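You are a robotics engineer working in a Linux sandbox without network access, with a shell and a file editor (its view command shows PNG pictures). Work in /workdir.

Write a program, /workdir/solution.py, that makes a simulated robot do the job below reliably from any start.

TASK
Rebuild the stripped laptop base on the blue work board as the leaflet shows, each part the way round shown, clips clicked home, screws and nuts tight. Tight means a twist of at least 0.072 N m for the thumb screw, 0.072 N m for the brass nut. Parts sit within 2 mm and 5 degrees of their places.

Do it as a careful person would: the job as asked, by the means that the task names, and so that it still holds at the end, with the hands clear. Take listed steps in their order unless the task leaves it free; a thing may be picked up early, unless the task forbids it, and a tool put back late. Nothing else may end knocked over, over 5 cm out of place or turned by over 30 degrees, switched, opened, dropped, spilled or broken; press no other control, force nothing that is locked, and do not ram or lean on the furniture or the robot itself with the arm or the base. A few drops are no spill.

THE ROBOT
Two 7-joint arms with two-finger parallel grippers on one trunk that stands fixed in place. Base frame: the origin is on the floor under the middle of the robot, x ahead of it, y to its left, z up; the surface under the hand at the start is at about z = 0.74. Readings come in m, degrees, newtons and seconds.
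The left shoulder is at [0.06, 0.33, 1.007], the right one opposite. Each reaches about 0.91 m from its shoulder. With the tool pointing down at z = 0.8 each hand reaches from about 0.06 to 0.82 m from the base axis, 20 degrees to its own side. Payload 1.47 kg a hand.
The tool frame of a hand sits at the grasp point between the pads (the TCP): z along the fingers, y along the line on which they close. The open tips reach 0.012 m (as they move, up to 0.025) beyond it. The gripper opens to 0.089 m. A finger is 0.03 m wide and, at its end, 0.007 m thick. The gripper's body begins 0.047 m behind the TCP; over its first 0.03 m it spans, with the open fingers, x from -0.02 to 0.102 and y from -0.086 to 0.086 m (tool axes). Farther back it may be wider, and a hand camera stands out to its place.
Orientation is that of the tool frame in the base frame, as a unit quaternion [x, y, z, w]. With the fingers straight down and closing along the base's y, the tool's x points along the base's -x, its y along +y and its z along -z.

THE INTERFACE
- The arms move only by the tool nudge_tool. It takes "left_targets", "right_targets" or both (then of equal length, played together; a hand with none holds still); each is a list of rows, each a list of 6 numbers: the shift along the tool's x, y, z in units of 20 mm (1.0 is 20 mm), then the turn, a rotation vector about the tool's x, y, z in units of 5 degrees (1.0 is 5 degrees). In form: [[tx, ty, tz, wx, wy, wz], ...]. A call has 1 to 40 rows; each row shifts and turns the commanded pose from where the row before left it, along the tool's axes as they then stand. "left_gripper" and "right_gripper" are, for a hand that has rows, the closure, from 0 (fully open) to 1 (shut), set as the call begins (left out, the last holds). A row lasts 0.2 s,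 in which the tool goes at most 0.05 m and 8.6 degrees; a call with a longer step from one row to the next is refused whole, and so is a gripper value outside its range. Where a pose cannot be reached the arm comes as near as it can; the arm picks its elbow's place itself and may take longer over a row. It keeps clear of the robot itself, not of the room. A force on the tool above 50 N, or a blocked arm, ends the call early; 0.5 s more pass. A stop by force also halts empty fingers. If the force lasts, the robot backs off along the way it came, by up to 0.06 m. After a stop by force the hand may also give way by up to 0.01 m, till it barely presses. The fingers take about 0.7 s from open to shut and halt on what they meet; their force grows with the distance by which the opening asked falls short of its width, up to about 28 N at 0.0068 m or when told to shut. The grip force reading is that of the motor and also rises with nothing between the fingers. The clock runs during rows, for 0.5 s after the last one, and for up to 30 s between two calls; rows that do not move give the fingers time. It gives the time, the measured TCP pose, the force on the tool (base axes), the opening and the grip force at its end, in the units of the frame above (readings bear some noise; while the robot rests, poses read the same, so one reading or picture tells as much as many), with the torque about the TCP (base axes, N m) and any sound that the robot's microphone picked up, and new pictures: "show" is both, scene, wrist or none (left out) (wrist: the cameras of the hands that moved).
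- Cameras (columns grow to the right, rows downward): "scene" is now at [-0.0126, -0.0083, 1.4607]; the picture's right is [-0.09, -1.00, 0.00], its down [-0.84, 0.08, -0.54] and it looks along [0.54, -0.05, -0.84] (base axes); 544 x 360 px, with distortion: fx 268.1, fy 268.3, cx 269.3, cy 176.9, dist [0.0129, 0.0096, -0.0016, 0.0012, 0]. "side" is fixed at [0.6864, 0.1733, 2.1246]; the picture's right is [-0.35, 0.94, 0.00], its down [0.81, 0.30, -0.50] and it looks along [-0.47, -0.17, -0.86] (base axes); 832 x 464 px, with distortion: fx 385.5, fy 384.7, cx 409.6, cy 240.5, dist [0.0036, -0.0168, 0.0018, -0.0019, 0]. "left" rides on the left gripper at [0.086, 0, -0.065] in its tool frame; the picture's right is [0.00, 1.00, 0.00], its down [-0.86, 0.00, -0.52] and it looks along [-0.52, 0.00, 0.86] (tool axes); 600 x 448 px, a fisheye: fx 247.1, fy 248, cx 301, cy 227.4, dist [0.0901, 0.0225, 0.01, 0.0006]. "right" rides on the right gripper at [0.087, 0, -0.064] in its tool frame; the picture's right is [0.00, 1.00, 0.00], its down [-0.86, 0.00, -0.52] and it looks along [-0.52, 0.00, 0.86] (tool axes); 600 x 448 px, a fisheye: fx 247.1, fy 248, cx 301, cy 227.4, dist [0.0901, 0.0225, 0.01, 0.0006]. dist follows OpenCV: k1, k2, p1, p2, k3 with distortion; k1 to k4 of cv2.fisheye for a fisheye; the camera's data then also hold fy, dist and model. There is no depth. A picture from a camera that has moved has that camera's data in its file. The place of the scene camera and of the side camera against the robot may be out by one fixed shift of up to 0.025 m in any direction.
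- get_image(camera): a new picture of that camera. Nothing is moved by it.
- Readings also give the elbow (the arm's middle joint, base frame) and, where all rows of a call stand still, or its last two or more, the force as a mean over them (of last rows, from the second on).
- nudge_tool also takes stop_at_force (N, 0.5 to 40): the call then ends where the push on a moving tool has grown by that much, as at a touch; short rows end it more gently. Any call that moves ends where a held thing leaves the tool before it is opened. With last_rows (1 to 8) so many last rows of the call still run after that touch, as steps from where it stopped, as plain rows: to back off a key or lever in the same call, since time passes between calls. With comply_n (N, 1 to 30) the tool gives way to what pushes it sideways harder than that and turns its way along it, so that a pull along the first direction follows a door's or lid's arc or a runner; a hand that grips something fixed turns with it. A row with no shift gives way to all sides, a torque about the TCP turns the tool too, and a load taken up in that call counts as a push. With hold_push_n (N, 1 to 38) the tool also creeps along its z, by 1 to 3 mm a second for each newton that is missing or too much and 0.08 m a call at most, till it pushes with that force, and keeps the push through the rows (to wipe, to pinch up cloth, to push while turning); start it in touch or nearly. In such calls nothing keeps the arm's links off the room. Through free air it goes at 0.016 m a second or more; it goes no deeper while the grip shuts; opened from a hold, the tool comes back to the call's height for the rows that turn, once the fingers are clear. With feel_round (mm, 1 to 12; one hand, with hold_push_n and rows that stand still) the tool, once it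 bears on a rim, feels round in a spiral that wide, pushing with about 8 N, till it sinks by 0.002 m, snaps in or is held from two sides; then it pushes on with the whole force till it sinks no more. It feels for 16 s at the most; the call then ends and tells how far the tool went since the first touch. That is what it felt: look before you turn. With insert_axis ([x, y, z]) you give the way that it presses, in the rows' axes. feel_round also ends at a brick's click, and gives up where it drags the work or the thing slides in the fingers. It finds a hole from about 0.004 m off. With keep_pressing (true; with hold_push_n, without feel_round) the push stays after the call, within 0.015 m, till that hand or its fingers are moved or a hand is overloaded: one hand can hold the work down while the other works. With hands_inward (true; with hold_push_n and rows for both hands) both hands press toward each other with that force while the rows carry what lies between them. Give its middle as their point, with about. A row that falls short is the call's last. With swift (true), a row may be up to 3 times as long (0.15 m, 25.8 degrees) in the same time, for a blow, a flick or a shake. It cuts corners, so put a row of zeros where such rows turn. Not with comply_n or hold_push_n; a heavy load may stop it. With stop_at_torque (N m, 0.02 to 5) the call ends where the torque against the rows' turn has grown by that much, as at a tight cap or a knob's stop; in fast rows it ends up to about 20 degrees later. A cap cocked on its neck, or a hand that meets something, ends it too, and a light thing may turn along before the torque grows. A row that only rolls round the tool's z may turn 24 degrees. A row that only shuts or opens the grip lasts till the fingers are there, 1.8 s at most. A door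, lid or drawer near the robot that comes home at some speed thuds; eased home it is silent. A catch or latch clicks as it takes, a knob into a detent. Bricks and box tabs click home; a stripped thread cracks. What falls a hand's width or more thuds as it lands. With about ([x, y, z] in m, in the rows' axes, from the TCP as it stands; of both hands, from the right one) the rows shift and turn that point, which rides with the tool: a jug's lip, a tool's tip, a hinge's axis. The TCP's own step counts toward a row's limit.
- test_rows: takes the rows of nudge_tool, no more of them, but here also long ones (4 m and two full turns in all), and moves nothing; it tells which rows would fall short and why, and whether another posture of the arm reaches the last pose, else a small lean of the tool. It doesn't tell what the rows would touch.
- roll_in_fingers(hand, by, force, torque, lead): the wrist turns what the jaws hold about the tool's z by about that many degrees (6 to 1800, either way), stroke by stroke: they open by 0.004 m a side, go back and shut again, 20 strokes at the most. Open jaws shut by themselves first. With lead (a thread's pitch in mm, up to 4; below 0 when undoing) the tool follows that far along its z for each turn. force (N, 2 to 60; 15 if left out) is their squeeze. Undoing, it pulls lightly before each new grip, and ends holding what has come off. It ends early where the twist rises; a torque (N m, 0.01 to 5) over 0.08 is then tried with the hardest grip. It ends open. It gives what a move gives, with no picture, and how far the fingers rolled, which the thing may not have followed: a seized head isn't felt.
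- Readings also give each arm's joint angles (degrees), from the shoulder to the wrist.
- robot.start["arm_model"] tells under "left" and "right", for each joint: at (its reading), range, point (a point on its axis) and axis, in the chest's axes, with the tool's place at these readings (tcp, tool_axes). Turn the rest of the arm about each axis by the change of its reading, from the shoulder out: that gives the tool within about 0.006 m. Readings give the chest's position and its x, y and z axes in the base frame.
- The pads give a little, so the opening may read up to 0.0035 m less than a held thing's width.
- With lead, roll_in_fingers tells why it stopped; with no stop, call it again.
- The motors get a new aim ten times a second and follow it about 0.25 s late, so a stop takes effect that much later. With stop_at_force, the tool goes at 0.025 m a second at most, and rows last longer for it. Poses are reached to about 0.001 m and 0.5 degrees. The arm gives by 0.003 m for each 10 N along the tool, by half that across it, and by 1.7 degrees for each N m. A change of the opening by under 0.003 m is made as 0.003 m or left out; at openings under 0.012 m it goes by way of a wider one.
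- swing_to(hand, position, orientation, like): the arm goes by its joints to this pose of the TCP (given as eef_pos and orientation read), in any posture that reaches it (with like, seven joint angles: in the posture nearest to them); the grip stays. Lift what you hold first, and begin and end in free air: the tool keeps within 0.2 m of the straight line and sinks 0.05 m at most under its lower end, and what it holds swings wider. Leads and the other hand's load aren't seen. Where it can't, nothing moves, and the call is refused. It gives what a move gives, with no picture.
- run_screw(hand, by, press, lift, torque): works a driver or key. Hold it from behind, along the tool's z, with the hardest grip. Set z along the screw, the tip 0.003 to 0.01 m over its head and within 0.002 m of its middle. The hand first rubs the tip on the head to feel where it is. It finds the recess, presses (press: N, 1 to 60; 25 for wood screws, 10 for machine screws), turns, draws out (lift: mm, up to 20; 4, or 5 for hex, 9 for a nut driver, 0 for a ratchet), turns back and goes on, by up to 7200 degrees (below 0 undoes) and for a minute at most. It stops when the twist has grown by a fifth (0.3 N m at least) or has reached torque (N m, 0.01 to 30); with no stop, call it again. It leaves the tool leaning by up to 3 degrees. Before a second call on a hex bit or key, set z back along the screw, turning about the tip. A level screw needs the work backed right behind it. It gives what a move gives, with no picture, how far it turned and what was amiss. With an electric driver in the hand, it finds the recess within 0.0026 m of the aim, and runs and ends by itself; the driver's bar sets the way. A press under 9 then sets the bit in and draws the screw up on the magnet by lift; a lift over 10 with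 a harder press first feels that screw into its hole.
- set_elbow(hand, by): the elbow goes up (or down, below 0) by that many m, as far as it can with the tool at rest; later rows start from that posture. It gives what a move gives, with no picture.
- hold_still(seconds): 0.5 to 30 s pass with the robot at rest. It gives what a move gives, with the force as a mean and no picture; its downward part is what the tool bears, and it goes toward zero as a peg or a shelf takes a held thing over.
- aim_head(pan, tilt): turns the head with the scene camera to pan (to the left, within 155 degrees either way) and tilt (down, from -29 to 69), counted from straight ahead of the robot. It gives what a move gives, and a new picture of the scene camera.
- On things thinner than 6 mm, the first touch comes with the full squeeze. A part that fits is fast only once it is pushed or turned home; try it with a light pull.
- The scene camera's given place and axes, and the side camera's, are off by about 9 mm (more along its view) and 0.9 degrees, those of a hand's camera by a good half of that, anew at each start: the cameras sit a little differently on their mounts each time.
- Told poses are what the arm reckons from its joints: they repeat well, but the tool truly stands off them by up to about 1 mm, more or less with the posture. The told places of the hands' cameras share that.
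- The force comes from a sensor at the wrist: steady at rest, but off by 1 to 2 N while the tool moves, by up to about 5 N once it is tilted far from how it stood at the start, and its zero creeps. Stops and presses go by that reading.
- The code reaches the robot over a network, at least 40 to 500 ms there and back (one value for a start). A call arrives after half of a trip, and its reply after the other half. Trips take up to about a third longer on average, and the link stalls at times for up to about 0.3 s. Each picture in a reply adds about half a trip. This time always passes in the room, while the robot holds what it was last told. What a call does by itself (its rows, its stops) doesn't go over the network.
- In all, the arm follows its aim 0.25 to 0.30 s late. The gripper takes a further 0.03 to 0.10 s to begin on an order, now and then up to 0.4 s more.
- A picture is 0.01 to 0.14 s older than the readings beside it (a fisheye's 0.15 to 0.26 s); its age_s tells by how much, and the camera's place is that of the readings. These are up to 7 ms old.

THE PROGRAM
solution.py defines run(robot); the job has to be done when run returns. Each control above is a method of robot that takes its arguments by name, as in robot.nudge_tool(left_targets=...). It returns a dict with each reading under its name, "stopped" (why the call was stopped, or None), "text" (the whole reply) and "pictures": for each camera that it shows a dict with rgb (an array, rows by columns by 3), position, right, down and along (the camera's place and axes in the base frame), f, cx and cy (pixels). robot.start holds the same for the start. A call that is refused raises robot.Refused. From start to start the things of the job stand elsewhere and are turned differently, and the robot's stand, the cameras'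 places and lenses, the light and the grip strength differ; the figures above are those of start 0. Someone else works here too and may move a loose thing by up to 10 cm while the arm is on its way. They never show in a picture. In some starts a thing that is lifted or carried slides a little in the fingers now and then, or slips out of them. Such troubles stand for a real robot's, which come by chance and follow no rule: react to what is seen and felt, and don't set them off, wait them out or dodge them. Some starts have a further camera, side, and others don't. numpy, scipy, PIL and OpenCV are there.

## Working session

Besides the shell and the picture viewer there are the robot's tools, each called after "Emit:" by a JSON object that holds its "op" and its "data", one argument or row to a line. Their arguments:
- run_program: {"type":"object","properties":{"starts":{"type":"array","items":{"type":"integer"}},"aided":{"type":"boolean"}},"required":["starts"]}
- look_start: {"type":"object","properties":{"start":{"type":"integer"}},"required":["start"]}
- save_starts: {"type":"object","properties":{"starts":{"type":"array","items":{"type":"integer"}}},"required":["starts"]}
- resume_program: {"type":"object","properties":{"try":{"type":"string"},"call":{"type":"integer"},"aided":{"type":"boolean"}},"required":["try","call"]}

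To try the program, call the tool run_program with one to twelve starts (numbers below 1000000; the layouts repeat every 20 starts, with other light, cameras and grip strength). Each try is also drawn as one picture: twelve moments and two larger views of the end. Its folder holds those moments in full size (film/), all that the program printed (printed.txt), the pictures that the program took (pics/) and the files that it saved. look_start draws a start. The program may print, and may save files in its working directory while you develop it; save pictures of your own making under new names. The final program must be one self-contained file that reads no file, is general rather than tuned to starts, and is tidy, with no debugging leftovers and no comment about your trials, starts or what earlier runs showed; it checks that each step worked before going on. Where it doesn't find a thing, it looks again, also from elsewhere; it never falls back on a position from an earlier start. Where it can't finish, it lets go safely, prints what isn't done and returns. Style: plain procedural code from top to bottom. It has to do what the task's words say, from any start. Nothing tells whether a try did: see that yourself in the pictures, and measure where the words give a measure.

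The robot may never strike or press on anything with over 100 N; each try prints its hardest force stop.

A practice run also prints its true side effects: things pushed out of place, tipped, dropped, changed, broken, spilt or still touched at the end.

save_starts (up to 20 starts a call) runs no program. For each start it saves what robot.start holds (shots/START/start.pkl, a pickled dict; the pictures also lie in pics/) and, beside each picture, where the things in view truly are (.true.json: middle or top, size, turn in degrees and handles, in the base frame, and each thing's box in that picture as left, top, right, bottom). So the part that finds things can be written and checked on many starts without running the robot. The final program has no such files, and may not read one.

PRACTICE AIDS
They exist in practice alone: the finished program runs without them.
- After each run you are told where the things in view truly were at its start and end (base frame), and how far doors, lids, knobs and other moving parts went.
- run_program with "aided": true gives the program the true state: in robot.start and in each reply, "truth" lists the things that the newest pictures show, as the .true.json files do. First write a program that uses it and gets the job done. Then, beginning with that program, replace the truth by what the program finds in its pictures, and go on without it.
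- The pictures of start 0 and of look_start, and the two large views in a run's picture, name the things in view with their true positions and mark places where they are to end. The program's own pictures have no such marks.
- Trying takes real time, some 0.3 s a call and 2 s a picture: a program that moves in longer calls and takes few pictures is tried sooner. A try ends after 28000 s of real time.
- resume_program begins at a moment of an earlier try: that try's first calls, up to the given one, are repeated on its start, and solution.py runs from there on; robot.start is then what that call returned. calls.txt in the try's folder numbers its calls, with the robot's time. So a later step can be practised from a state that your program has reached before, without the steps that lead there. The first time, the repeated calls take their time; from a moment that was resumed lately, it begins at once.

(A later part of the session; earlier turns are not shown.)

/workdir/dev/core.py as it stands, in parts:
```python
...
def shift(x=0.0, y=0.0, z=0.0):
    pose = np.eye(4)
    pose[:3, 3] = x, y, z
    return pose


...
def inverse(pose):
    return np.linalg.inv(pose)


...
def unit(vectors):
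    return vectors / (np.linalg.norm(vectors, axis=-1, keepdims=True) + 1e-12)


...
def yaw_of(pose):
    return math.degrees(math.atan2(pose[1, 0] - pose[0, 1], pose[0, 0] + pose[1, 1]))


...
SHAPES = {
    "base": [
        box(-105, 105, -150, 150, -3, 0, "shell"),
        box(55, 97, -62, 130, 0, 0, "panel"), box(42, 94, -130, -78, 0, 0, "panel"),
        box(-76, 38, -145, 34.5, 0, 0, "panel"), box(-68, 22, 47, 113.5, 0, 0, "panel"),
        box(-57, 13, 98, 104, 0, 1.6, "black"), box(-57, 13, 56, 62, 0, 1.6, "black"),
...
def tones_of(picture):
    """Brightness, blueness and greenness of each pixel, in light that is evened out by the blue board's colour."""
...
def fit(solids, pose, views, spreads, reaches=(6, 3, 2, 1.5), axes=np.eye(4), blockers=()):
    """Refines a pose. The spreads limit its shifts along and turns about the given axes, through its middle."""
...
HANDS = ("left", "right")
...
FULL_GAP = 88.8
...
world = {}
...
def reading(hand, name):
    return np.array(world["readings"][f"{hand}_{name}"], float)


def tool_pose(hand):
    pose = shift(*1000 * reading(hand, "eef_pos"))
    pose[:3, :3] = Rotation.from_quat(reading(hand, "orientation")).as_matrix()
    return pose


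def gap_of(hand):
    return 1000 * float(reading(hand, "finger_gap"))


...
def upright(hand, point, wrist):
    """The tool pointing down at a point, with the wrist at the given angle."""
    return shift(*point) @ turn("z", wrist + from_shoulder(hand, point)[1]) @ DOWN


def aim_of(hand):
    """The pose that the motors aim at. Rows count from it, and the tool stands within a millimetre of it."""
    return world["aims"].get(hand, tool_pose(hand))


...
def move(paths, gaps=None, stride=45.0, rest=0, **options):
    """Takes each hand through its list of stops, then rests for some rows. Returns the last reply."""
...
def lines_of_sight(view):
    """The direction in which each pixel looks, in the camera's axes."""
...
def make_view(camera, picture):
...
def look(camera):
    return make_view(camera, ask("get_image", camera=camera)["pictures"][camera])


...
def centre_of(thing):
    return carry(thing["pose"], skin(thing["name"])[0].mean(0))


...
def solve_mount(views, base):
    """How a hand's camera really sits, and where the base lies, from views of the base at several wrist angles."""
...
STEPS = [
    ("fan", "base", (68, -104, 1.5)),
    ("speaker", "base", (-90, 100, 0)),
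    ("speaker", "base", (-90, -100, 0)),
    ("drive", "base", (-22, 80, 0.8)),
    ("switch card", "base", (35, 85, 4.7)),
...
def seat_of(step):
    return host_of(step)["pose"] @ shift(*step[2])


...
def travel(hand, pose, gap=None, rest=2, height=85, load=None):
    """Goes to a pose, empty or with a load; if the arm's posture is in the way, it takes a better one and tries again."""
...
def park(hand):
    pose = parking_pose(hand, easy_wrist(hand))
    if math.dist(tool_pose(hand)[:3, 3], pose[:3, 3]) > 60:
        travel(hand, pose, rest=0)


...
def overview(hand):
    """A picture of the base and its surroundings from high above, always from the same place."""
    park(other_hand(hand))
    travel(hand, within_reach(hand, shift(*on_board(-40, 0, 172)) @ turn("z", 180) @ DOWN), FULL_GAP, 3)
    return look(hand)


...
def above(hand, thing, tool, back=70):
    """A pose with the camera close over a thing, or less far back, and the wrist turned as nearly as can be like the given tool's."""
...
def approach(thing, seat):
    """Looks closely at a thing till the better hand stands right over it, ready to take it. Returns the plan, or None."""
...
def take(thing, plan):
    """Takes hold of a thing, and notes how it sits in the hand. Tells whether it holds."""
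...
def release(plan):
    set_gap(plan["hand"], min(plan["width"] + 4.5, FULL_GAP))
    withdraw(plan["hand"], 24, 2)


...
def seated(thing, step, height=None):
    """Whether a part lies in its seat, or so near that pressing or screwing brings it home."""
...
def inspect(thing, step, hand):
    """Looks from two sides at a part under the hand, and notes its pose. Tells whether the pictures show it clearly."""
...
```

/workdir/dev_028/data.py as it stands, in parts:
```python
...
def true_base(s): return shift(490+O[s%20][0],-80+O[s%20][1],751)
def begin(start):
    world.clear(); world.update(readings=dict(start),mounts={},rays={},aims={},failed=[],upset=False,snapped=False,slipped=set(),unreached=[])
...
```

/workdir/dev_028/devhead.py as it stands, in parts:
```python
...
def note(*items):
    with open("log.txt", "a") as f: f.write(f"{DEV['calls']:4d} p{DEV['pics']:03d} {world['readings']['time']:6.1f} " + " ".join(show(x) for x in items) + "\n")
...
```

View /tmp/b.png

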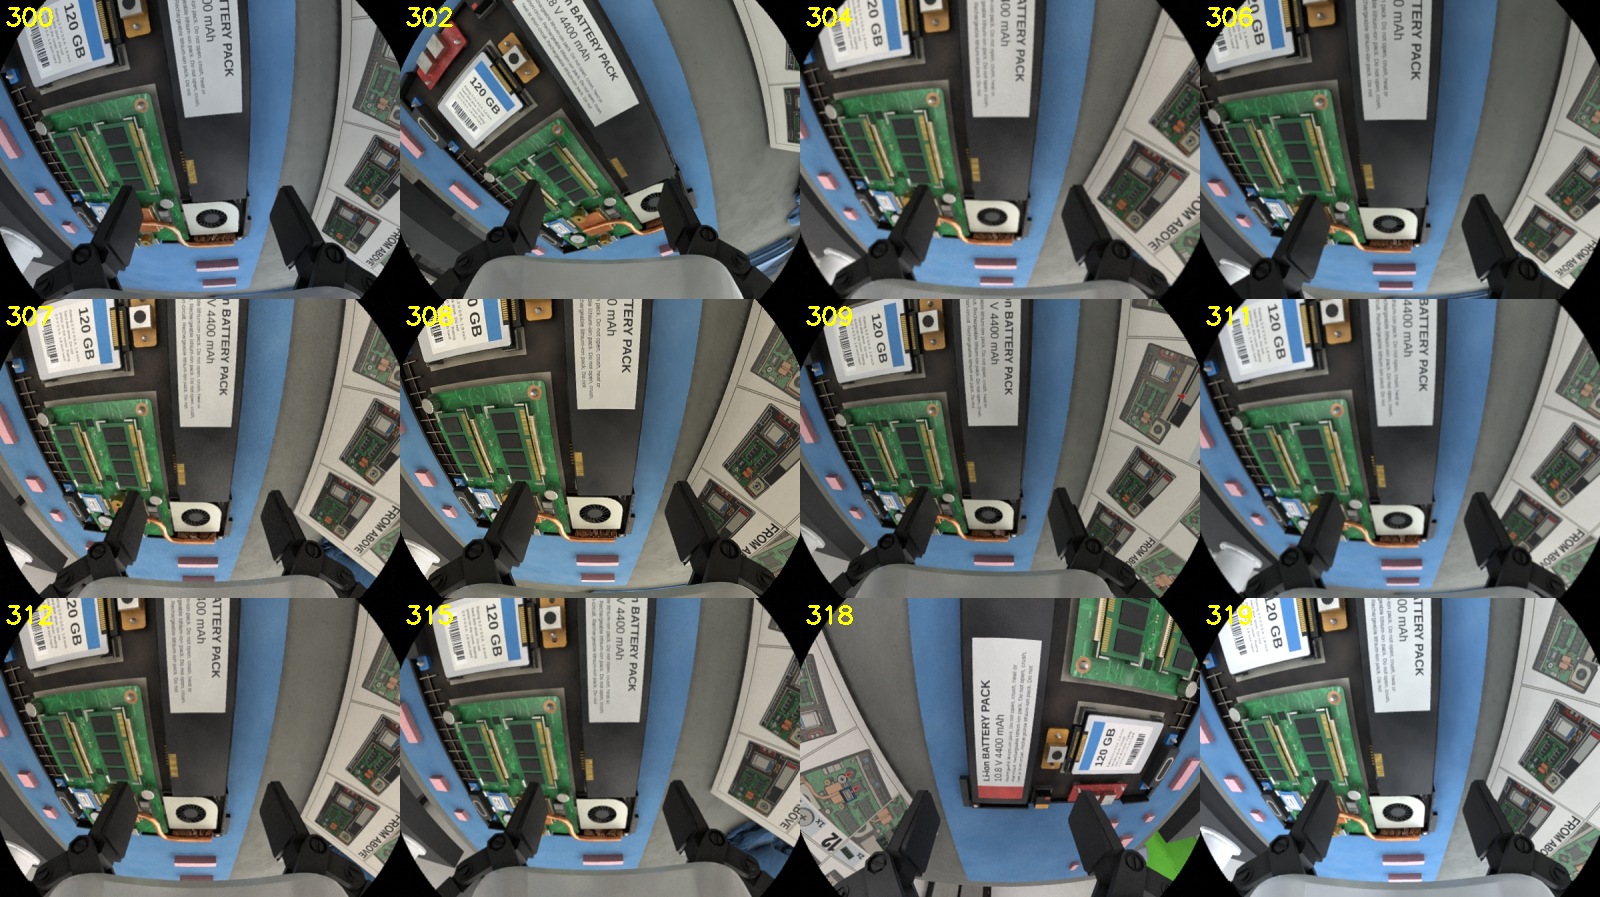

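```bash
cd /workdir/dev; ls ../runs/023_start250 | grep -v "^p[0-9]" | tr '\n' ' '; for r in 015 016 017 018 023; do echo -n " $r:"; ls ../runs/${r}_*/p*.pkl 2>/dev/null | wc -l; done; grep -n "pkl" devhead.py | cut -c1-260; grep -n "pkl" e_run.py | cut -c1-200 | head; cat mkrun.py | cut -c1-220 | head -50
```

```text
calls.txt film.png log.txt printed.txt replies.txt solution.py state_0.pkl state_1.pkl state_10.pkl state_11.pkl state_12.pkl state_13.pkl state_14.pkl state_15.pkl state_16.pkl state_17.pkl state_18.pkl state_2.pkl state_3.pkl state_4.pkl state_5.pkl state_6.pkl state_7.pkl state_8.pkl state_9.pkl state_stock.pkl  015:1157
 016:958
 017:3312
 018:2122
 023:2413
28:    pickle.dump(keep, open(f"p{DEV['pics']:03d}.pkl", "wb"))
31:    pickle.dump({**{k: v for k, v in world.items() if k not in ("robot", "rays", "readings")}, "dev": dict(DEV), "arm_model": world["readings"]["arm_model"]}, open(f"state_{tag}.pkl", "wb"))
"""python mkrun.py 'plan dict or ALL' [states: L=path ...] -> e_run.py   (L f: fresh start with a saved stock)"""
import sys,pickle,zlib,base64
plans=sys.argv[1]; states={}; limit=int(sys.argv.pop(2))
if plans=='ALL': plans='{L: list(range(19)) for L in range(20)}'
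for a in sys.argv[2:]:
    L,p=a.split('='); st=pickle.load(open('/workdir/runs/'+p,'rb'))
    st['dev']={k:st['dev'][k] for k in ('calls','pics')}
    if 'stock' in p and L.endswith('f'): st['dev']={'calls':0,'pics':0}; st['fresh']=True; [t.update(misses=0,fumbles=0,fallen=False) for t in st['things']]; st['aims']={}
    states[int(L.rstrip('f'))]=base64.b64encode(zlib.compress(pickle.dumps(st))).decode()
open('/workdir/dev/e_run.py','w').write(f"""STATES={states!r}
LIMIT={limit}
PLANS={plans}
def run(robot):
    begin(robot)
    L = list(STATES)[0] if len(PLANS) == 1 and STATES else layout(robot)
    begin(robot, STATES.get(L)); world["layout"] = L
    try:
        if L not in STATES:
            if not take_stock(): print("NO STOCK"); return
            save_state("stock")
        elif world.pop("fresh", None):
            for hand in HANDS:
                pose = parking_pose(hand, 180 - 140 * side_of(hand), 200)
                if not swing(hand, pose): move({{hand: [pose]}})
        for i in PLANS[L]:
            if isinstance(i, str): exec(i); continue
            if isinstance(i, float): DEV["p"] = i; continue
            note("STEP", i, STEPS[i][0]); ok = do_step(STEPS[i]); save_state(i)
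            if not ok: print("FAILED", i, STEPS[i][0]); note("FAILED", i)
            if not ok and i in (7, 10, 11): break
        for hand in HANDS: park(hand)
        note("END")
    except Exception:
        traceback.print_exc()
""")
```

```bash
cd /workdir/dev; sed -n 9,45p devhead.py | cut -c1-250 | grep -v SPOTS; grep -n "STEP" ../runs/023_start250/log.txt | head -3; head -c 900 ../runs/023_start250/replies.txt
```

```text
def note(*items):
    with open("log.txt", "a") as f: f.write(f"{DEV['calls']:4d} p{DEV['pics']:03d} {world['readings']['time']:6.1f} " + " ".join(show(x) for x in items) + "\n")
_ask = ask
def ask(control, **arguments):
    DEV["calls"] += 1
    if time.time() - DEV["t0"] > LIMIT: note("TIME LIMIT"); raise TimeoutError("dev time limit")
    reply = _ask(control, **arguments)
    with open("replies.txt", "a") as f: f.write(f"#{DEV['calls']} {control} { {k: (len(v) if 'targets' in k else v) for k, v in arguments.items()} }\n{reply['text']}\n")
    if "truth" in reply: DEV["truth"] = reply["truth"]
    odd = [l for l in reply["text"].splitlines() if not l.startswith(("time", "left_", "right_", "chest", "head pan", "left joints", "right joints", "taken")) and "as much as was asked" not in l and l.strip()]
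    if odd and control != "get_image": note("   !!", control, " | ".join(odd)[:300])
    return reply
_look = look
def look(camera):
    view = _look(camera)
    DEV["pics"] += 1
    keep = {k: v for k, v in view.items() if k not in ("picture", "tones", "usual")}
    keep["png"] = cv2.imencode(".png", view["picture"].astype(np.uint8))[1]
    keep["things"] = world.get("things"); keep["truth"] = DEV.pop("truth", None); DEV["last"] = keep["truth"]; keep["gap"] = gap_of(camera) if camera in HANDS else 0
    pickle.dump(keep, open(f"p{DEV['pics']:03d}.pkl", "wb"))
    return view
def save_state(tag):
    pickle.dump({**{k: v for k, v in world.items() if k not in ("robot", "rays", "readings")}, "dev": dict(DEV), "arm_model": world["readings"]["arm_model"]}, open(f"state_{tag}.pkl", "wb"))
    note("STATE", tag, "real", round(time.time() - DEV["t0"]))
def begin(robot, state=None):
    world.update(robot=robot, readings=dict(robot.start), mounts={}, rays={}, aims={}, failed=[], unreached=[], doubts=[], upset=False, snapped=False, slipped=set())
    if state:
        state = pickle.loads(zlib.decompress(base64.b64decode(state)))
        DEV.update(state.pop("dev"), t0=time.time()); world["readings"].setdefault("arm_model", state.pop("arm_model")); world.update(state); world["slipped"] = set()
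def layout(robot):
    things = robot.start.get("truth") or []
    things = things["things"] if isinstance(things, dict) else things
    seen = [np.array(t["centre"][:2]) * 1000 for t in things]
    note("LAYOUT", int(np.argmin(costs)), np.sort(costs)[:3], len(seen))
    return int(np.argmin(costs))
30:  44 p022   76.3 STEP 0 fan
46:  71 p030  159.0 STEP 1 speaker
59:  93 p038  198.7 STEP 2 speaker
#1 swing_to {'hand': 'left', 'position': [0.4, 0.52, 0.9451299465641193], 'orientation': [-0.5678256866324859, 0.8231488259120254, 0.0, 0.0], 'like': [-29.197486046064476, 5, 0, 110, 0, 65, -140.0]}
time: 3.3
left_eef_pos: [0.3995, 0.5206, 0.9446]
left_orientation: [-0.569, 0.822, -0.001, 0.0]
left_force: [0.0, 0.3, 0.0]
left_moment: [-0.04, 0.0, 0.01]
left_finger_gap: 0.0888
left_grasp_force: 0.1
left_joint angles: [-8.0, -14.8, -20.2, 135.2, -5.7, 58.8, -135.2]
left_elbow: [0.0311, 0.3439, 1.303]
right_eef_pos: [0.4241, -0.1846, 1.0268]
right_orientation: [-0.001, 1.0, 0.0, 0.0]
right_force: [0.0, 0.3, 0.2]
right_moment: [-0.04, 0.0, 0.0]
right_finger_gap: 0.0888
right_grasp_force: 0.1
right_joint angles: [81.5, -27.9, -49.3, 123.3, -21.4, 76.7, -139.3]
right_elbow: [0.084, -0.442, 1.2819]
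chest position: [-0.0002, 0.0002, 1.0071]
chest axes: [[1.0, 0.0002, 0.0001], [-0.0002, 1.0, 0.0]
```

```bash
cd /workdir/dev; cat > drift2.py <<'E'
import sys,glob,os,pickle,re
import core; from core import *
core.note=lambda *a:None
def load(f):
    v=pickle.load(open(f,'rb'))
    return v
def finish(v):
    v['picture']=cv2.imdecode(v['png'],1).astype(np.float32); v['tones']=tones_of(v['picture'])
    if v['camera'] not in world['rays']: world['rays'][v['camera']]=lines_of_sight(v)
    return v
def step_views(d):
    for l in open(d+'/log.txt'):
        m=re.match(r'\s*(\d+) p(\d+) +[\d.]+ STEP (\d+)',l)
        if m and os.path.exists(f'{d}/p{int(m[2])+1:03d}.pkl'): yield int(m[3]),finish(load(f'{d}/p{int(m[2])+1:03d}.pkl'))
if __name__=='__main__':
  res={}
  for r in sys.argv[2:]:
    d='/workdir/runs/'+r; world.update(rays={})
    for k,v in step_views(d):
        if v['pose'][2,3]<975: continue
        base=[t for t in v['things'] if t['name']=='base'][0]['pose']
        b,ab=fit(SHAPES['base'],base,[v],[2,2,.6,.15,.15,.6],(6,3,2,1.5))
        for i in (1,2,4,5,7):
            if i>=k: continue
            st=STEPS[i]; p,a=fit(SHAPES[st[0]],b@shift(*st[2]),[v],[3,3,.01,.01,.01,3],(6,3,2,1.5))
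            e=inverse(b@shift(*st[2]))@p
            res[r,k,i]=(e[0,3],e[1,3],yaw_of(e),a,v['camera'],ab)
  pickle.dump(res,open(sys.argv[1],'wb'))
E
cd ../runs; A=$(ls -d 017* 023*| tr '\n' ' '); B=$(ls -d 018* 015*| tr '\n' ' '); cd ../dev; export OMP_NUM_THREADS=1 OPENBLAS_NUM_THREADS=1; (python drift2.py /tmp/a.pkl $A & python drift2.py /tmp/b.pkl $B; wait); python - <<'E'
import pickle,numpy as np
R={**pickle.load(open('/tmp/a.pkl','rb')),**pickle.load(open('/tmp/b.pkl','rb'))}
for i in (1,2,4,5,7):
    V=np.array([v[:4] for (r,k,j),v in R.items() if j==i]); dist=np.hypot(V[:,0],V[:,1])
    print(i,len(V),'mean',V[:,:3].mean(0).round(2),'sd',V[:,:3].std(0).round(2),'dist pct',np.percentile(dist,[50,90,99,100]).round(1),'yaw max',np.abs(V[:,2]).max().round(1),'agr',np.percentile(V[:,3],[0,1,10,50]).round(2))
print('step: count of changes >0.5mm or 1.2deg (switch, port) / n')
for k in range(6,18):
    ch=[];n=0
    for (r,kk,i),v in R.items():
        if kk==k and i in (4,5) and (r,k+1,i) in R:
            w=R[r,k+1,i]; n+=1
            if v[4]==w[4] and (np.hypot(v[0]-w[0],v[1]-w[1])>0.6 or abs(v[2]-w[2])>1.2): ch.append((r[-3:],i,round(float(np.hypot(v[0]-w[0],v[1]-w[1])),1),round(float(w[2]-v[2]),1)))
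    print(k,n,ch)
print([(key,np.round(v[:4],1).tolist()) for key,v in R.items() if np.hypot(v[0],v[1])>1.7 or v[3]<0.3 and key[2]!=7][:30])
E
```

```text
1 568 mean [0.7  0.26 0.37] sd [0.35 0.34 0.54] dist pct [0.8 1.2 1.7 4.8] yaw max 2.8 agr [0.09 0.45 0.5  0.6 ]
2 533 mean [ 0.61  0.27 -0.63] sd [0.53 0.35 0.47] dist pct [0.7 1.3 2.1 6.5] yaw max 2.2 agr [0.1  0.44 0.5  0.59]
4 463 mean [0.34 0.14 0.04] sd [0.25 0.54 0.28] dist pct [0.5 0.7 3.3 4.9] yaw max 0.9 agr [0.13 0.7  0.75 0.83]
5 428 mean [ 0.21  0.22 -0.03] sd [0.24 0.26 0.21] dist pct [0.4 0.6 0.8 3. ] yaw max 0.7 agr [0.15 0.68 0.7  0.72]
7 358 mean [-0.03 -0.09  0.14] sd [0.26 0.25 0.12] dist pct [0.2 0.4 0.8 3.5] yaw max 0.6 agr [0.06 0.39 0.43 0.57]
step: count of changes >0.5mm or 1.2deg (switch, port) / n
6 70 []
7 70 []
8 68 [('140', 5, 0.7, 0.1), ('147', 4, 0.7, -0.3), ('155', 4, 0.9, -0.3), ('274', 4, 0.8, 0.1), ('274', 5, 0.7, -0.4), ('177', 4, 0.3, -1.3)]
9 66 [('142', 5, 0.6, -0.0), ('144', 4, 2.9, -0.0)]
10 64 []
11 64 []
12 64 [('179', 5, 0.6, 0.0)]
13 64 []
14 64 []
15 64 []
16 64 []
17 64 []
[(('017_start144', 10, 4), [0.2, 3.2, 0.1, 0.8]), (('017_start144', 11, 4), [0.1, 3.3, 0.1, 0.8]), (('017_start144', 12, 4), [0.1, 3.2, 0.1, 0.8]), (('017_start144', 13, 4), [0.1, 3.3, -0.0, 0.8]), (('017_start144', 14, 4), [0.2, 3.3, -0.1, 0.8]), (('017_start144', 15, 4), [0.1, 3.3, 0.1, 0.8]), (('017_start144', 16, 4), [0.1, 3.3, 0.2, 0.8]), (('017_start144', 17, 4), [-0.0, 3.3, 0.2, 0.9]), (('017_start144', 18, 4), [0.1, 3.2, 0.2, 0.8]), (('017_start152', 9, 2), [1.6, 0.6, -0.6, 0.5]), (('017_start152', 10, 2), [1.8, 0.4, -0.5, 0.5]), (('017_start152', 12, 2), [1.7, 0.2, -0.7, 0.5]), (('017_start152', 13, 2), [1.7, 0.3, -0.3, 0.5]), (('017_start152', 17, 2), [1.8, 0.4, 0.1, 0.5]), (('017_start152',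 18, 2), [2.0, 0.5, -0.6, 0.4]), (('017_start156', 9, 1), [1.9, -4.4, -0.1, 0.1]), (('017_start156', 9, 2), [-5.9, -2.8, 0.4, 0.1]), (('017_start156', 9, 4), [-1.0, -0.7, -0.3, 0.2]), (('017_start156', 9, 5), [1.5, -2.5, 0.5, 0.1]), (('017_start156', 9, 7), [-1.1, -3.3, -0.6, 0.1]), (('017_start156', 10, 1), [-1.8, -0.6, 0.1, 0.1]), (('017_start156', 10, 2), [-0.4, 1.7, 0.8, 0.1]), (('017_start156', 10, 4), [3.5, -3.4, 0.3, 0.1]), (('017_start156', 10, 5), [1.9, 1.4, -0.1, 0.2]), (('017_start156', 10, 7), [-2.4, -1.1, 0.5, 0.1]), (('017_start158', 3, 2), [2.0, 0.8, -0.4, 0.5]), (('017_start158', 4, 2), [2.0, 0.7, 0.2, 0.5]), (('017_start158', 5, 2), [1.6, 0.5, -1.4, 0.5]), (('023_start161', 10, 2), [1.6, 0.6, -0.2, 0.5]), (('023_start161', 18, 2), [1.7, 0.8, -0.1, 0.5])]
```

```bash
cd /workdir/runs; f() { awk "/STEP $2 /,/STEP $(( $2 + 1 )) /" $1/log.txt | awk '/ touch /,0' | cut -c1-210; }; f 017_start144 9 | head -70
```

```text
 364 p115  873.9 touch [[-0.28  0.29  3.93] r[0.  0.3 0.2]] [ 0.9  0.6 -0.2] [0.   0.11 0.  ] 11.90
 365 p115  882.1    !! nudge_tool the right tool went since the first touch: [0.0002, 0.0001, -0.0016] | stopped in row 3 (right hand): it sank and bears again, or is held from two sides; the commanded pose is 
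 365 p115  882.1 felt [[0.2  0.21 2.43] r[-0.3 -0.  -0.2]] [0.7 0.4 0.3]
 366 p115  883.6 eased [[0.2  0.21 2.43] r[-0.3 -0.  -0.2]] [ 0.1 -0.1  2.3]
 367 p115  889.9 turned [[-0.1  0.1 -0.3] r[ -0.1   0.  -90.1]] [-0.6 -0.1  6.8] [-0.06  0.17  0.04]
 368 p115  891.9 pulled [[-0.1  0.1 -0.4] r[ -0.1   0.  -89.8]] [ 0.9  0.7 -2.9]
 373 p115  901.2 set stopped in row 10 (right hand): the force on the tool changed by as much as was asked; the commanded pose now lies on the row's line, as far along as the tool got 1.20 [0.  0.3 0.3] [ 79.3 
 375 p115  908.8 stroke 50.03 [ 0.11 -0.21 -0.2 ] 12.50 [ 1.3  0.3 -0.2] [ 0.    0.02 -0.01]
 377 p115  917.0 stroke 49.75 [ 0.11 -0.71 -0.6 ] 12.50 [ 2.8 -0.7 -0.4] [-0.09 -0.01  0.01]
 379 p115  924.2    !! nudge_tool stopped in row 8 (right hand): the held thing left the tool; the commanded pose is now the measured one
 379 p115  924.2 stroke 184.72 [-0.29 -0.41 -0.3 ] 11.90 [-0.2 -2.   0.3] [-0.07  0.12  0.01]
 381 p115  927.0 sweep 9 166 253
 383 p115  932.9 set stopped in row 10 (right hand): the force on the tool changed by as much as was asked; the commanded pose now lies on the row's line, as far along as the tool got 0.82 [0.2 0.2 0. ] [ 52.2 
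 384 p115  935.4 back 252.15 [ 0.3  0.6 -0.3] [-0.05  0.04  0.  ]
 385 p115  939.1 edge 86.91 [-0.13 -0.34 -0.36] 11.90 [ 2.4  0.1 -0.5] [-0.01  0.03  0.  ]
 386 p115  942.9 back 252.11 [ 0.3  0.6 -0.3] [-0.02  0.07 -0.01]
 387 p115  946.6 edge 87.14 [-0.05 -0.11  0.44] 11.90 [ 0.8 -1.8  2.4] [-0.1   0.03  0.02]
 388 p115  950.4 back 251.88 [ 0.4  0.4 -0.1] [-0.01  0.06  0.  ]
 389 p115  954.9 edge 86.93 [-0.03 -0.04 -0.36] 11.90 [ 3.7  2.7 -0.4] [0.06 0.02 0.  ]
 390 p115  958.7 back 252.22 [ 0.6  0.9 -0.5] [-0.03  0.11 -0.01]
 391 p115  962.8 edge 86.82 [-0.32 -0.26  0.16] 12.50 [ 1.8  0.7 -0.4] [0.01 0.05 0.  ]
 392 p115  966.4 back 251.89 [ 1.  -0.2 -0.6] [0.06 0.15 0.  ]
 393 p115  970.1 edge 86.81 [-0.02 -0.06 -0.05] 12.50 [ 0.1  0.  -0.1] [-0.07  0.11  0.  ]
 394 p115  973.8 back 252.20 [ 0.6  0.  -0.8] [0.02 0.08 0.  ]
 395 p115  977.6 edge 87.04 [-0.34 -0.23 -0.31] 12.50 [ 1.9  0.6 -0.4] [0.01 0.05 0.  ]
 396 p115  981.3 back 252.17 [ 0.3  0.4 -0.4] [ 0.03  0.12 -0.01]
 397 p115  985.0 edge 86.99 [ 0.26 -0.33  0.06] 12.50 [-0.5 -0.4  0.1] [ 0.    0.08 -0.01]
 398 p115  988.8 back 252.19 [ 0.4  0.  -0.4] [0.03 0.07 0.  ]
 399 p115  993.3 edge 87.13 [-0.15 -0.31 -0.44] 12.50 [ 1.3 -0.8 -0.8] [0.   0.08 0.  ]
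 400 p115  997.9 back 251.90 [ 0.9  0.  -0.1] [0.03 0.14 0.  ]
 401 p115 1001.7 edge 87.26 [ 0.35  0.01 -0.12] 12.50 [ 0.7  1.5 -0.3] [ 0.05  0.09 -0.02]
 402 p115 1005.5 back 252.16 [ 0.3  0.7 -0.2] [ 0.01  0.08 -0.01]
 403 p115 1009.2 edge 87.17 [-0.65 -0.31  0.62] 11.90 [ 0.1 -1.4  2.2] [-0.07  0.01  0.02]
 404 p115 1012.9 back 251.91 [ 0.5  0.  -0.4] [ 0.04  0.08 -0.01]
 405 p115 1016.6 edge 86.81 [ 0.08 -0.06  0.28] 11.90 [ 2.1 -0.6  2.1] [0.04 0.05 0.  ]
 406 p115 1020.4 back 252.16 [ 0.6 -0.5 -0.4] [0.1  0.1  0.01]
 407 p115 1024.9 edge 86.93 [-0.03  0.06 -0.46] 11.90 [ 1.2 -0.2 -2.1] [0.02 0.03 0.  ]
 408 p115 1029.5 back 251.89 [ 1.   0.2 -0.6] [0.   0.15 0.  ]
 409 p115 1033.2 edge 86.79 [ 0.18 -0.16  0.5 ] 11.90 [0.9 2.6 1.6] [ 0.07  0.11 -0.03]
 410 p115 1037.0 back 252.22 [0.8 0.9 1. ] [ 0.01  0.14 -0.01]
 411 p115 1041.1 edge 86.57 [-0.11 -0.09 -0.55] 12.50 [ 0.1 -0.5 -0.1] [-0.05  0.17  0.02]
 412 p115 1044.9 back 252.23 [ 1.   0.6 -0.4] [-0.06  0.14  0.  ]
 413 p115 1049.9 edge 86.85 [-0.82 -0.26 -0.25] 11.90 [ 1.7 -0.5 -0.4] [0.   0.08 0.04]
 414 p115 1053.6 back 251.94 [ 1.   0.4 -0.3] [-0.03  0.13 -0.01]
 415 p115 1059.0 edge 86.61 [-0.81 -0.19 -0.1 ] 11.90 [ 1.9 -0.9 -0.4] [-0.01  0.14  0.06]
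 416 p115 1062.7 back 252.17 [ 0.6  0.4 -0.4] [-0.02  0.09  0.  ]
 417 p115 1066.1    !! nudge_tool stopped in row 8 (right hand): the torque grew by the amount asked; the commanded pose is now the measured one
 417 p115 1066.1 edge 34.41 [ 0.33  0.36 -0.19] 11.90 [1.4 0.  0.1] [-0.07  0.1  -0.03]
 418 p115 1068.5 back 252.23 [1.1 0.4 0.1] [ 0.02  0.16 -0.01]
 419 p115 1073.0 edge 86.86 [-0.32  0.24  0.17] 11.90 [ 1.6 -2.   0.3] [-0.09  0.14  0.03]
 420 p115 1076.9 back 252.32 [ 1.1  0.3 -0.4] [-0.02  0.18 -0.01]
 421 p115 1082.2 edge 86.84 [-0.62 -0.26 -0.12] 12.50 [ 2.1 -1.  -0.4] [-0.09  0.08  0.04]
 422 p115 1086.0 back 251.86 [ 1.   0.5 -0.7] [-0.03  0.16  0.  ]
 423 p115 1088.0    !! nudge_tool stopped in row 5 (right hand): the torque grew by the amount asked; the commanded pose is now the measured one
 423 p115 1088.0 edge 12.53 [ 0.19  0.74 -0.24] 12.50 [ 1.4  0.4 -0.3] [-0.01  0.11 -0.02]
 424 p115 1090.2 back 252.20 [ 0.8  0.3 -0.7] [-0.01  0.12  0.  ]
 425 p115 1092.2    !! nudge_tool stopped in row 5 (right hand): the torque grew by the amount asked; the commanded pose is now the measured one
 425 p115 1092.2 edge 9.65 [-0.16  0.74  0.09] 11.90 [ 1.3  0.7 -0.5] [ 0.02  0.13 -0.04]
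 426 p115 1094.1 back 252.09 [ 0.9  0.3 -0.5] [-0.02  0.13  0.  ]
 427 p115 1099.8 edge 86.43 [ 0.4  -0.11  0.09] 12.50 [-1.4  2.1 -0.6] [-0.03  0.21  0.02]
 428 p115 1103.6 back 252.60 [ 1.1  0.4 -0.1] [-0.02  0.16  0.  ]
 429 p115 1105.9    !! nudge_tool stopped in row 5 (right hand): the torque grew by the amount asked; the commanded pose is now the measured one
 429 p115 1105.9 edge 13.46 [ 0.32 -0.59  0.18] 11.90 [ 0.4  0.5 -0.5] [-0.02  0.19 -0.06]
 430 p115 1107.8 back 252.12 [ 1.   0.3 -0.5] [-0.01  0.15 -0.01]
 431 p115 1110.0    !! nudge_tool stopped in row 4 (right hand): the torque grew by the amount asked; the commanded pose is now the measured one
 431 p115 1110.0 edge 12.27 [ 0.01 -0.65  0.08] 11.90 [ 1.   0.8 -0.3] [-0.08  0.12 -0.03]
 432 p115 1112.0 back 252.14 [ 0.9  0.2 -0.7] [-0.01  0.13  0.01]
 433 p115 1114.0    !! nudge_tool stopped in row 5 (right hand): the torque grew by the amount asked; the commanded pose is now the measured one
 433 p115 1114.0 edge 11.16 [ 0.09 -0.32 -0.14] 11.90 [ 1.3  0.8 -0.4] [ 0.01  0.12 -0.04]
 435 p115 1116.9 STATE 9 real 4501
```

```bash
cd /workdir/runs; f() { awk "/STEP $2 /,/STEP $(( $2 + 1 )) /" $1/log.txt | awk '/ touch /,0' | cut -c1-200; }; for r in 023_start274 017_start156; do echo == $r; f $r 8 | head -28; done
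```

```text
== 023_start274
 282 p100  624.5 touch [[0.35 0.24 3.69] r[ 0.1 -0.3 -0.3]] [0.  0.2 0.2] [-0.02  0.01  0.  ] 12.00
 283 p100  632.3    !! nudge_tool the right tool went since the first touch: [-0.0007, -0.0003, -0.0013] | stopped in row 3 (right hand): it sank and bears again, or is held from two sides; the comman
 283 p100  632.3 felt [[-0.12 -0.34  2.29] r[-0.6 -0.2  0. ]] [-0.3  0.4  0.7]
 284 p100  633.8 eased [[-0.12 -0.34  2.29] r[-0.6 -0.2  0. ]] [-1.  -0.2  2.3]
 285 p100  638.5 turned [[1.73 1.18 1.08] r[ -0.4  -0.  -90.1]] [-3.2  1.3  4. ] [-0.01 -0.09 -0.01]
 286 p100  640.5 pulled [[1.72 0.87 0.88] r[ -0.6   0.1 -90.1]] [-0.4  2.8 -4.9]
 291 p100  649.7 set None -2.08 [-0.6  0.3 -0.3] [ 77.3  38.4 -40.5 105.2  32.9  48.8  98.7]
 293 p100  657.3 stroke 49.93 [-0.07  0.41 -0.18] 12.30 [-1.2  0.4 -0.2] [-0.08 -0.08  0.  ]
 295 p100  665.5 stroke 49.67 [-0.17 -0.59 -0.18] 12.00 [-3.1 -2.9  0.7] [-0.09 -0.01 -0.01]
 297 p100  674.4    !! nudge_tool stopped in row 12 (right hand): the torque grew by the amount asked; the commanded pose is now the measured one
 297 p100  674.4 stroke 120.84 [ 0.23 -0.29 -0.28] 12.00 [-0.4  0.3  0.1] [-0.06 -0.06  0.  ]
 299 p100  684.6    !! roll_in_fingers fingers rolled: 120.0 | strokes: 2
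 299 p100  684.6 rolled 709.56 [-0.57 -0.39  0.22] 18.80 [-0.5  0.3  0.2] [ 63.3  32.4 -23.8 106.5  18.   44.8  88.5]
 301 p100  692.4 stroke 49.81 [-0.27 -0.39 -0.18] 12.00 [-4.  -2.2  1.4] [-0.08  0.02  0.  ]
 303 p100  700.9 stroke 49.74 [-0.17  0.71  0.02] 12.30 [-4.1 -0.2 -0.3] [-0.01  0.03  0.  ]
 305 p100  711.3    !! roll_in_fingers fingers rolled: 120.0 | strokes: 2
 305 p100  711.3 rolled 1230.00 [-0.67  0.31  0.02] 18.80 [-0.4  0.2  0.1] [ 63.7  32.6 -24.2 106.2  18.2  45.1 138. ]
 307 p100  719.4 stroke 49.89 [-0.47 -1.59  0.02] 12.00 [-1.4 -2.1  0.6] [-0.09 -0.09  0.  ]
 309 p100  728.4 stroke 50.17 [-0.37 -0.89 -0.08] 12.30 [-0.9 -0.7 -0.3] [-0.06 -0.11 -0.02]
 311 p100  743.1    !! roll_in_fingers fingers rolled: 10.0 | strokes: 2 | stopped: the twist at the wrist rose to the torque asked for
 311 p100  743.1 rolled 1749.94 [ 0.23 -0.19  0.12] 19.30 [-0.5 -0.1 -0.3] [ 36.1  30.2   6.2 106.7  -4.5  43.4   0.9]
 313 p100  757.2    !! roll_in_fingers fingers rolled: 12.0 | strokes: 2 | stopped: the twist at the wrist rose to the torque asked for
 313 p100  757.2 rolled 1749.94 [ 0.13 -0.19  0.12] 19.30 [-0.5  0.3 -0.2] [ 43.4  30.1  -1.8 106.8   1.5  43.2  42.3]
 315 p100  760.4 STATE 8 real 2374
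 315 p100  760.4 STEP 9 screw
== 017_start156
 279 p099  556.9 touch [[-0.05  0.24  2.69] r[-0.   0.1 -0.1]] [ 0.7  0.5 -0.2] [-0.1   0.1  -0.02] 12.30
 280 p099  561.3 turned [[0.14 0.41 2.  ] r[   0.    -0.5 -104.8]] [ 4.8  3.4 -1.2] [-0.02  0.09  0.01]
 281 p099  563.1 pulled [[-0.26 -0.04  1.7 ] r[   0.2   -0.1 -104.7]] [ 4.7  2.2 -6.3]
 286 p099  572.8 set None -1.64 [ 0.7  0.6 -0.5] [ 59.5  31.8 -31.7 110.7  23.7  44.1 104. ]
 288 p099  580.2 stroke 50.05 [-0.42 -0.39 -0.54] 12.30 [ 0.4  0.1 -0.4] [ 0.01  0.1  -0.01]
 290 p099  588.0 stroke 49.83 [-0.42  0.31 -0.34] 12.00 [-0.2  0.7 -0.2] [-0.12  0.12  0.01]
 292 p099  595.5 stroke 49.83 [-0.32  0.31 -0.24] 12.30 [ 0.3  0.5 -0.4] [-0.1   0.1  -0.01]
 294 p099  602.5    !! nudge_tool stopped in row 8 (right hand): the torque grew by the amount asked; the commanded pose is now the measured one
 294 p099  602.5 stroke 199.22 [-0.52 -0.09 -0.24] 12.00 [ 0.3  0.9 -0.2] [-0.08  0.11  0.  ]
 296 p099  605.0 sweep 9 40 133
 298 p099  612.8 set None -1.35 [ 0.4  0.4 -0.2] [ 52.3  29.9 -24.7 111.1  17.9  42.8  80.3]
 299 p099  615.2 back 133.80 [ 0.5  0.5 -0.9] [-0.08  0.08 -0.02]
 300 p099  618.9 edge 92.37 [-0.69 -0.52 -0.26] 12.30 [ 0.1 -1.3  0.4] [-0.04  0.15 -0.01]
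 301 p099  622.9 back 133.81 [ 1.1  0.8 -0.5] [-0.13  0.16 -0.02]
 302 p099  626.6 edge 92.68 [-0.25  0.37 -0.16] 12.30 [-1.2  0.7 -0.2] [-0.05  0.15  0.01]
 303 p099  630.6 back 133.48 [ 0.9  0.5 -0.7] [-0.09  0.13 -0.02]
 304 p099  634.4 edge 92.61 [ 0.05 -0.23 -0.43] 12.30 [-0.7  1.4 -0.2] [-0.07  0.16  0.01]
 305 p099  638.2 back 133.54 [ 0.6  0.4 -0.8] [-0.08  0.08 -0.02]
 306 p099  642.0 edge 92.27 [ 0.   -0.41  0.84] 12.00 [ 1.2 -1.5  3. ] [-0.11  0.08 -0.02]
 307 p099  646.2 back 133.75 [ 0.6  0.3 -0.3] [-0.07  0.09 -0.01]
 308 p099  650.7 edge 92.24 [-0.51 -0.01 -0.33] 12.00 [ 2.   0.8 -0.4] [-0.05  0.1  -0.02]
 309 p099  655.3 back 133.57 [ 0.9  0.4 -0.2] [-0.07  0.13 -0.02]
 310 p099  659.1 edge 92.39 [-0.19 -0.02  0.28] 12.00 [-0.9 -1.2  2.4] [-0.07  0.08 -0.01]
 311 p099  662.9 back 133.74 [ 0.7  0.4 -0.1] [-0.06  0.09 -0.02]
 312 p099  666.7 edge 92.34 [-0.39 -0.62 -0.52] 12.30 [-2.5 -1.1  0.8] [-0.12  0.12  0.06]
 313 p099  670.5 back 133.80 [ 0.5  0.4 -0.1] [-0.07  0.07 -0.02]
 314 p099  674.3 edge 92.91 [-0.61 -0.14 -0.51] 12.30 [-1.2  0.3  0.1] [-0.05  0.15  0.  ]
 315 p099  678.2 back 133.36 [ 0.6  0.  -0.6] [-0.03  0.09 -0.03]
```

Emit:
{"op": "save_starts", "data": {
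  "starts": [315]
}}

```text
shots/315: start.pkl, pics/000_scene.true.json, pics/000_right.true.json, pics/000_left.true.json, pics/000_side.true.json
```

```bash
cd /workdir/dev; sed -n 150,165p p7_plan.py; sed -n 229,260p p7_plan.py; cat build.sh; cat ed.py | head -30; python - <<'E'
import pickle
s=pickle.load(open('/workdir/runs/023_start250/state_8.pkl','rb'))
print({k:type(v).__name__ for k,v in s.items()}); print([ (t['name'],list(t)) for t in s['things'][:3]]); print(s['dev'].keys())
E
```

```text
def best_turn(name, hand, seat, held, wrist):
    """The cost and the turn of the best way for a hand to bring a part on to its seat."""
    ends = {angle: seat @ turn("z", angle) @ held for angle in TURNS.get(name, (0,))}
    return min((strain(hand, end) + abs(wrist_angle(hand, end) - wrist) / 90, angle) for angle, end in ends.items())


def upright_plans(thing, seat, hand):
    """Ways to take a thing from above: to put it on its seat, or else to move it to where it is better had."""
    name = thing["name"]
    spins = range(0, 360, 30) if name in ROUND else [0]
    for angle, (rank, grip), flip in itertools.product(spins, enumerate(GRIPS[name]), (0, 180)):
        pose, held = thing["pose"] @ turn("z", angle), grip_pose(grip, flip)
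        cost = best_turn(name, hand, seat, held, wrist_angle(hand, pose @ held))[0]
        yield {"pose": pose, "held": held, "width": grip[4], "purpose": "put" if cost < 25 else "move", "cost": min(cost, 25) + 0.6 * rank}


def rate_plan(plan, tops):
    """A plan made complete: with the best opening, and with the fingertips on the ground if they come that near to it."""
    tips = carry(plan["tool"], fingertip_points(plan["width"], plan["width"] + 4))
    sunk = np.percentile(tops(tips) - tips[:, 2], 70)
    grounded = -0.8 < sunk < 2.2
    tool, rated_gaps = shift(0, 0, sunk * grounded) @ plan["tool"], []
    for play_room, extra in ((9, 0), (6, 0.7), (3.5, 2.5)):
        gap = min(plan["width"] + play_room, FULL_GAP)
        crowded = crowding(shift(0, 0, 0.8 * grounded) @ tool, plan["width"], gap, tops)
        rated_gaps.append((plan["cost"] + extra + crowded + setbacks(tool, gap) + 1.5 * max(sunk, 0) * grounded, gap, crowded))
    cost, gap, crowded = min(rated_gaps)
    return {**plan, "tool": tool, "held": inverse(plan["pose"]) @ tool, "cost": cost, "gap": gap, "grounded": grounded, "crowded": crowded > 15}


def plan_grasp(thing, seat, hands):
    """The best way to take a thing, with room for the fingers, or None."""
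    name, plans, best = thing["name"], [], None
    others = [] if name in ("heat sink", "mainboard") else [*handing_plans(thing), *moving_plans(thing)]
    for hand in hands:
        onward = min(strain(other_hand(hand), upright(other_hand(hand), seat[:3, 3], 180)), 40) * (name in THREADED)
        for plan in others + (list(upright_plans(thing, seat, hand)) if tilt_of(thing["pose"]) < 45 else []):
            tool = plan["pose"] @ plan["held"]
            cost = plan["cost"] + effort(hand, tool) + onward * (plan["purpose"] == "hand over")
            plans.append({**plan, "hand": hand, "tool": tool, "cost": cost})
    tops = terrain(all_but(thing), middle_of(name, thing["pose"]) + [[130], [-130]], [0])[0]
    for plan in sorted(plans, key=lambda plan: plan["cost"]):
        if best and plan["cost"] > best["cost"]:
            break
        plan = rate_plan(plan, tops)
        best = plan if best is None or plan["cost"] < best["cost"] else best
    return best

cd /workdir/dev; sh mk.sh; cat core.py devhead.py $1 > ../solution.py; python -c "import ast;ast.parse(open('../solution.py').read())"; python -m pyflakes ../solution.py 2>/dev/null
import re
def sub(f,a,b):
    s=open(f).read(); assert s.count(a)==1,(f,s.count(a),a[:60]); open(f,'w').write(s.replace(a,b))
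def fun(f,name,new):
    s=open(f).read(); i=s.index(f'\ndef {name}(')+1; m=re.search(r'\n\n\n(?=\S)',s[i:]); j=i+m.start() if m else len(s.rstrip())
    open(f,'w').write(s[:i]+new.strip('\n')+s[j:] if new else s[:i]+s[j+3:])
{'mounts': 'dict', 'aims': 'dict', 'failed': 'list', 'unreached': 'list', 'doubts': 'list', 'upset': 'bool', 'snapped': 'bool', 'slipped': 'bool', 'layout': 'int', 'base': 'dict', 'things': 'list', 'board': 'dict', 'dev': 'dict', 'arm_model': 'dict'}
[('base', ['name', 'pose', 'rating', 'agreement', 'fallen', 'fitted']), ('mainboard', ['name', 'pose', 'rating', 'agreement', 'fallen', 'misses', 'fumbles', 'doubted', 'guessed', 'fitted']), ('support', ['name', 'pose', 'solids'])]
dict_keys(['calls', 'pics', 't0', 'keys', 'last', 'drops', 'rng', 'truth'])
```

```bash
cd /workdir/dev; cat > st315.py <<'E'
import pickle,json,glob,os
import core; from core import *
core.note=lambda *a:None
import data
start=pickle.load(open('/workdir/shots/315/start.pkl','rb'))
data.begin(start)
told={}
for h in HANDS:
    v=make_view(h,start['pictures'][h]); told[h]=world['mounts'][h].copy()
def view(n,h,gap):
    f=f'/workdir/runs/028_start315/pics/{n:03d}_{h}'
    j=json.load(open(f+'.json')); j['rgb']=cv2.imread(f+'.png')[...,::-1]
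    P=shift(*1000*np.array(j['position'])); P[:3,:3]=np.array([j['right'],j['down'],j['along']]).T
    T=P@inverse(told[h])
    world['readings'].update({f'{h}_eef_pos':T[:3,3]/1000,f'{h}_orientation':Rotation.from_matrix(T[:3,:3]).as_quat(),f'{h}_finger_gap':gap/1000})
    return make_view(h,j)
base=data.true_base(315)
for h,ns in (('left',(5,8,10,13,15)),('right',(21,23,25,28,30))):
    views=[view(n,h,g) for n,g in zip(ns,(88.8,88.8,0,0,0))]
    world['board']={'name':'board','pose':base}; world['base']={'name':'base','pose':base,'fitted':True,'fallen':False}; world['things']=[world['base']]
    b=fit(SHAPES['base'],base,views[:2],[9,9,9,.1,.1,2],(12,6,3,2))[0]
    m,b,a=solve_mount(views,b); rise=751-b[2,3]
    world['mounts'][h]=shift(0,0,-rise)@m; print(h,m[:3,3].round(1),b[:3,3].round(1),round(yaw_of(b),2),round(a,2))
b=shift(0,0,rise)@b
world['base']['pose']=b; world['board']['pose']=b.copy()
for st in STEPS[:9]:
    world['things'].append({'name':st[0],'pose':seat_of(st),'fitted':True,'fallen':False,'misses':0,'fumbles':0,'rating':5,'agreement':.7,'step':st})
state={k:world[k] for k in ('mounts','base','things','board')}
state.update(aims={},failed=[],unreached=[],doubts=[],upset=False,snapped=False,dev={'calls':400,'pics':0},arm_model=start['arm_model'])
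pickle.dump(state,open('/workdir/runs/028_start315/state_8.pkl','wb'))
E
python st315.py
cat > x315.txt <<'E'
thing = [t for t in world["things"] if t["name"] == "switch card"][0]; step = STEPS[4]
overview("right"); thing["fitted"] = False; thing["pose"] = shift(0, -3, 0) @ thing["pose"]
hand = "left"; park("right")
travel(hand, above(hand, thing, upright(hand, centre_of(thing), 180), 5), FULL_GAP)
note("insp", inspect(thing, step, hand), seated(thing, step))
plan = approach(thing, seat_of(step)); hand = plan["hand"]
note("take", take(thing, plan))
start = aim_of(hand); t0 = tool_pose(hand); way = unit(np.r_[(seat_of(step) - thing["pose"])[:2, 3], 0])
for d in (1, 2, 3, 4, 5, 6.5, 8):
    move({hand: [shift(*d * way) @ start]}, rest=1); note("shove", d, (tool_pose(hand) - t0)[:3, 3], reading(hand, "force"), gap_of(hand)); look(hand)
    if np.linalg.norm(reading(hand, "force")) > 30: break
move({hand: [shift(*3 * way) @ start]}, rest=1)
release(plan); note("insp", inspect(thing, step, hand), seated(thing, step))
E
python mkrun.py "{15:[$(python -c "print(repr(open('x315.txt').read()))")]}" 3000 15=028_start315/state_8.pkl && sh build.sh e_run.py
```

```text
left [ 87.4  -2.2 -65.1] [591.   21.3 748.1] 0.02 0.71
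right [ 78.    0.5 -64. ] [590.5  20.5 751.4] 0.04 0.73
```

Emit:
{"op": "resume_program", "data": {
  "try": "028_start315",
  "call": 400,
  "aided": true
}}

```text
start 315: the program ran to its end; ended at 861 s after 36 calls; force stops 0; side effects: none; picture: runs/030_start315/film.png
truly, at the start (base frame, m): laptop speaker middle [0.44, 0.387, 0.754], turned 1.0 degrees; laptop speaker middle [0.373, 0.289, 0.748], turned 87.0 degrees; red port card middle [0.525, 0.225, 0.76], turned -90.0 degrees; orange switch card middle [0.518, 0.365, 0.76], turned -90.0 degrees; laptop mainboard middle [0.658, -0.27, 0.77], turned -90.0 degrees; socket processor middle [0.435, -0.052, 0.757], turned -90.0 degrees; laptop heat sink middle [0.484, -0.215, 0.761], turned -67.0 degrees; laptop fan middle [0.517, -0.349, 0.753], turned -40.0 degrees; power jack middle [0.641, 0.421, 0.754], turned 61.0 degrees; small drive middle [0.609, 0.248, 0.752], turned -13.0 degrees; thumb screw middle [0.613, 0.453, 0.754], turned -128.0 degrees; thumb screw middle [0.45, 0.439, 0.754], turned 136.0 degrees; brass nut middle [0.413, -0.298, 0.753], turned 100.0 degrees; brass nut middle [0.482, -0.419, 0.753], turned 75.0 degrees; laptop memory middle [0.435, 0.138, 0.758], turned -90.0 degrees; laptop memory middle [0.435, 0.036, 0.758], turned -90.0 degrees
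truly, at the end (base frame, m): laptop speaker middle [0.5, 0.12, 0.757], turned -90.0 degrees; laptop speaker middle [0.5, -0.08, 0.757], turned -90.0 degrees; red port card middle [0.564, 0.154, 0.76], turned -90.0 degrees; orange switch card middle [0.624, 0.102, 0.76], turned -90.0 degrees; laptop mainboard middle [0.571, -0.038, 0.766], turned -90.0 degrees; socket processor middle [0.435, -0.052, 0.757], turned -90.0 degrees; laptop heat sink middle [0.484, -0.215, 0.761], turned -67.0 degrees; laptop fan middle [0.652, -0.084, 0.756], turned -90.0 degrees; power jack middle [0.625, 0.159, 0.758], turned -90.0 degrees; small drive middle [0.567, 0.1, 0.757], turned -90.0 degrees; thumb screw middle [0.525, 0.042, 0.762], turned -130.0 degrees; brass nut middle [0.413, -0.298, 0.753], turned 101.0 degrees; brass nut middle [0.482, -0.419, 0.753], turned 75.0 degrees; laptop memory middle [0.435, 0.138, 0.758], turned -90.0 degrees; laptop memory middle [0.435, 0.036, 0.758], turned -90.0 degrees; radio card middle [0.435, -0.118, 0.757], turned -90.0 degrees
```

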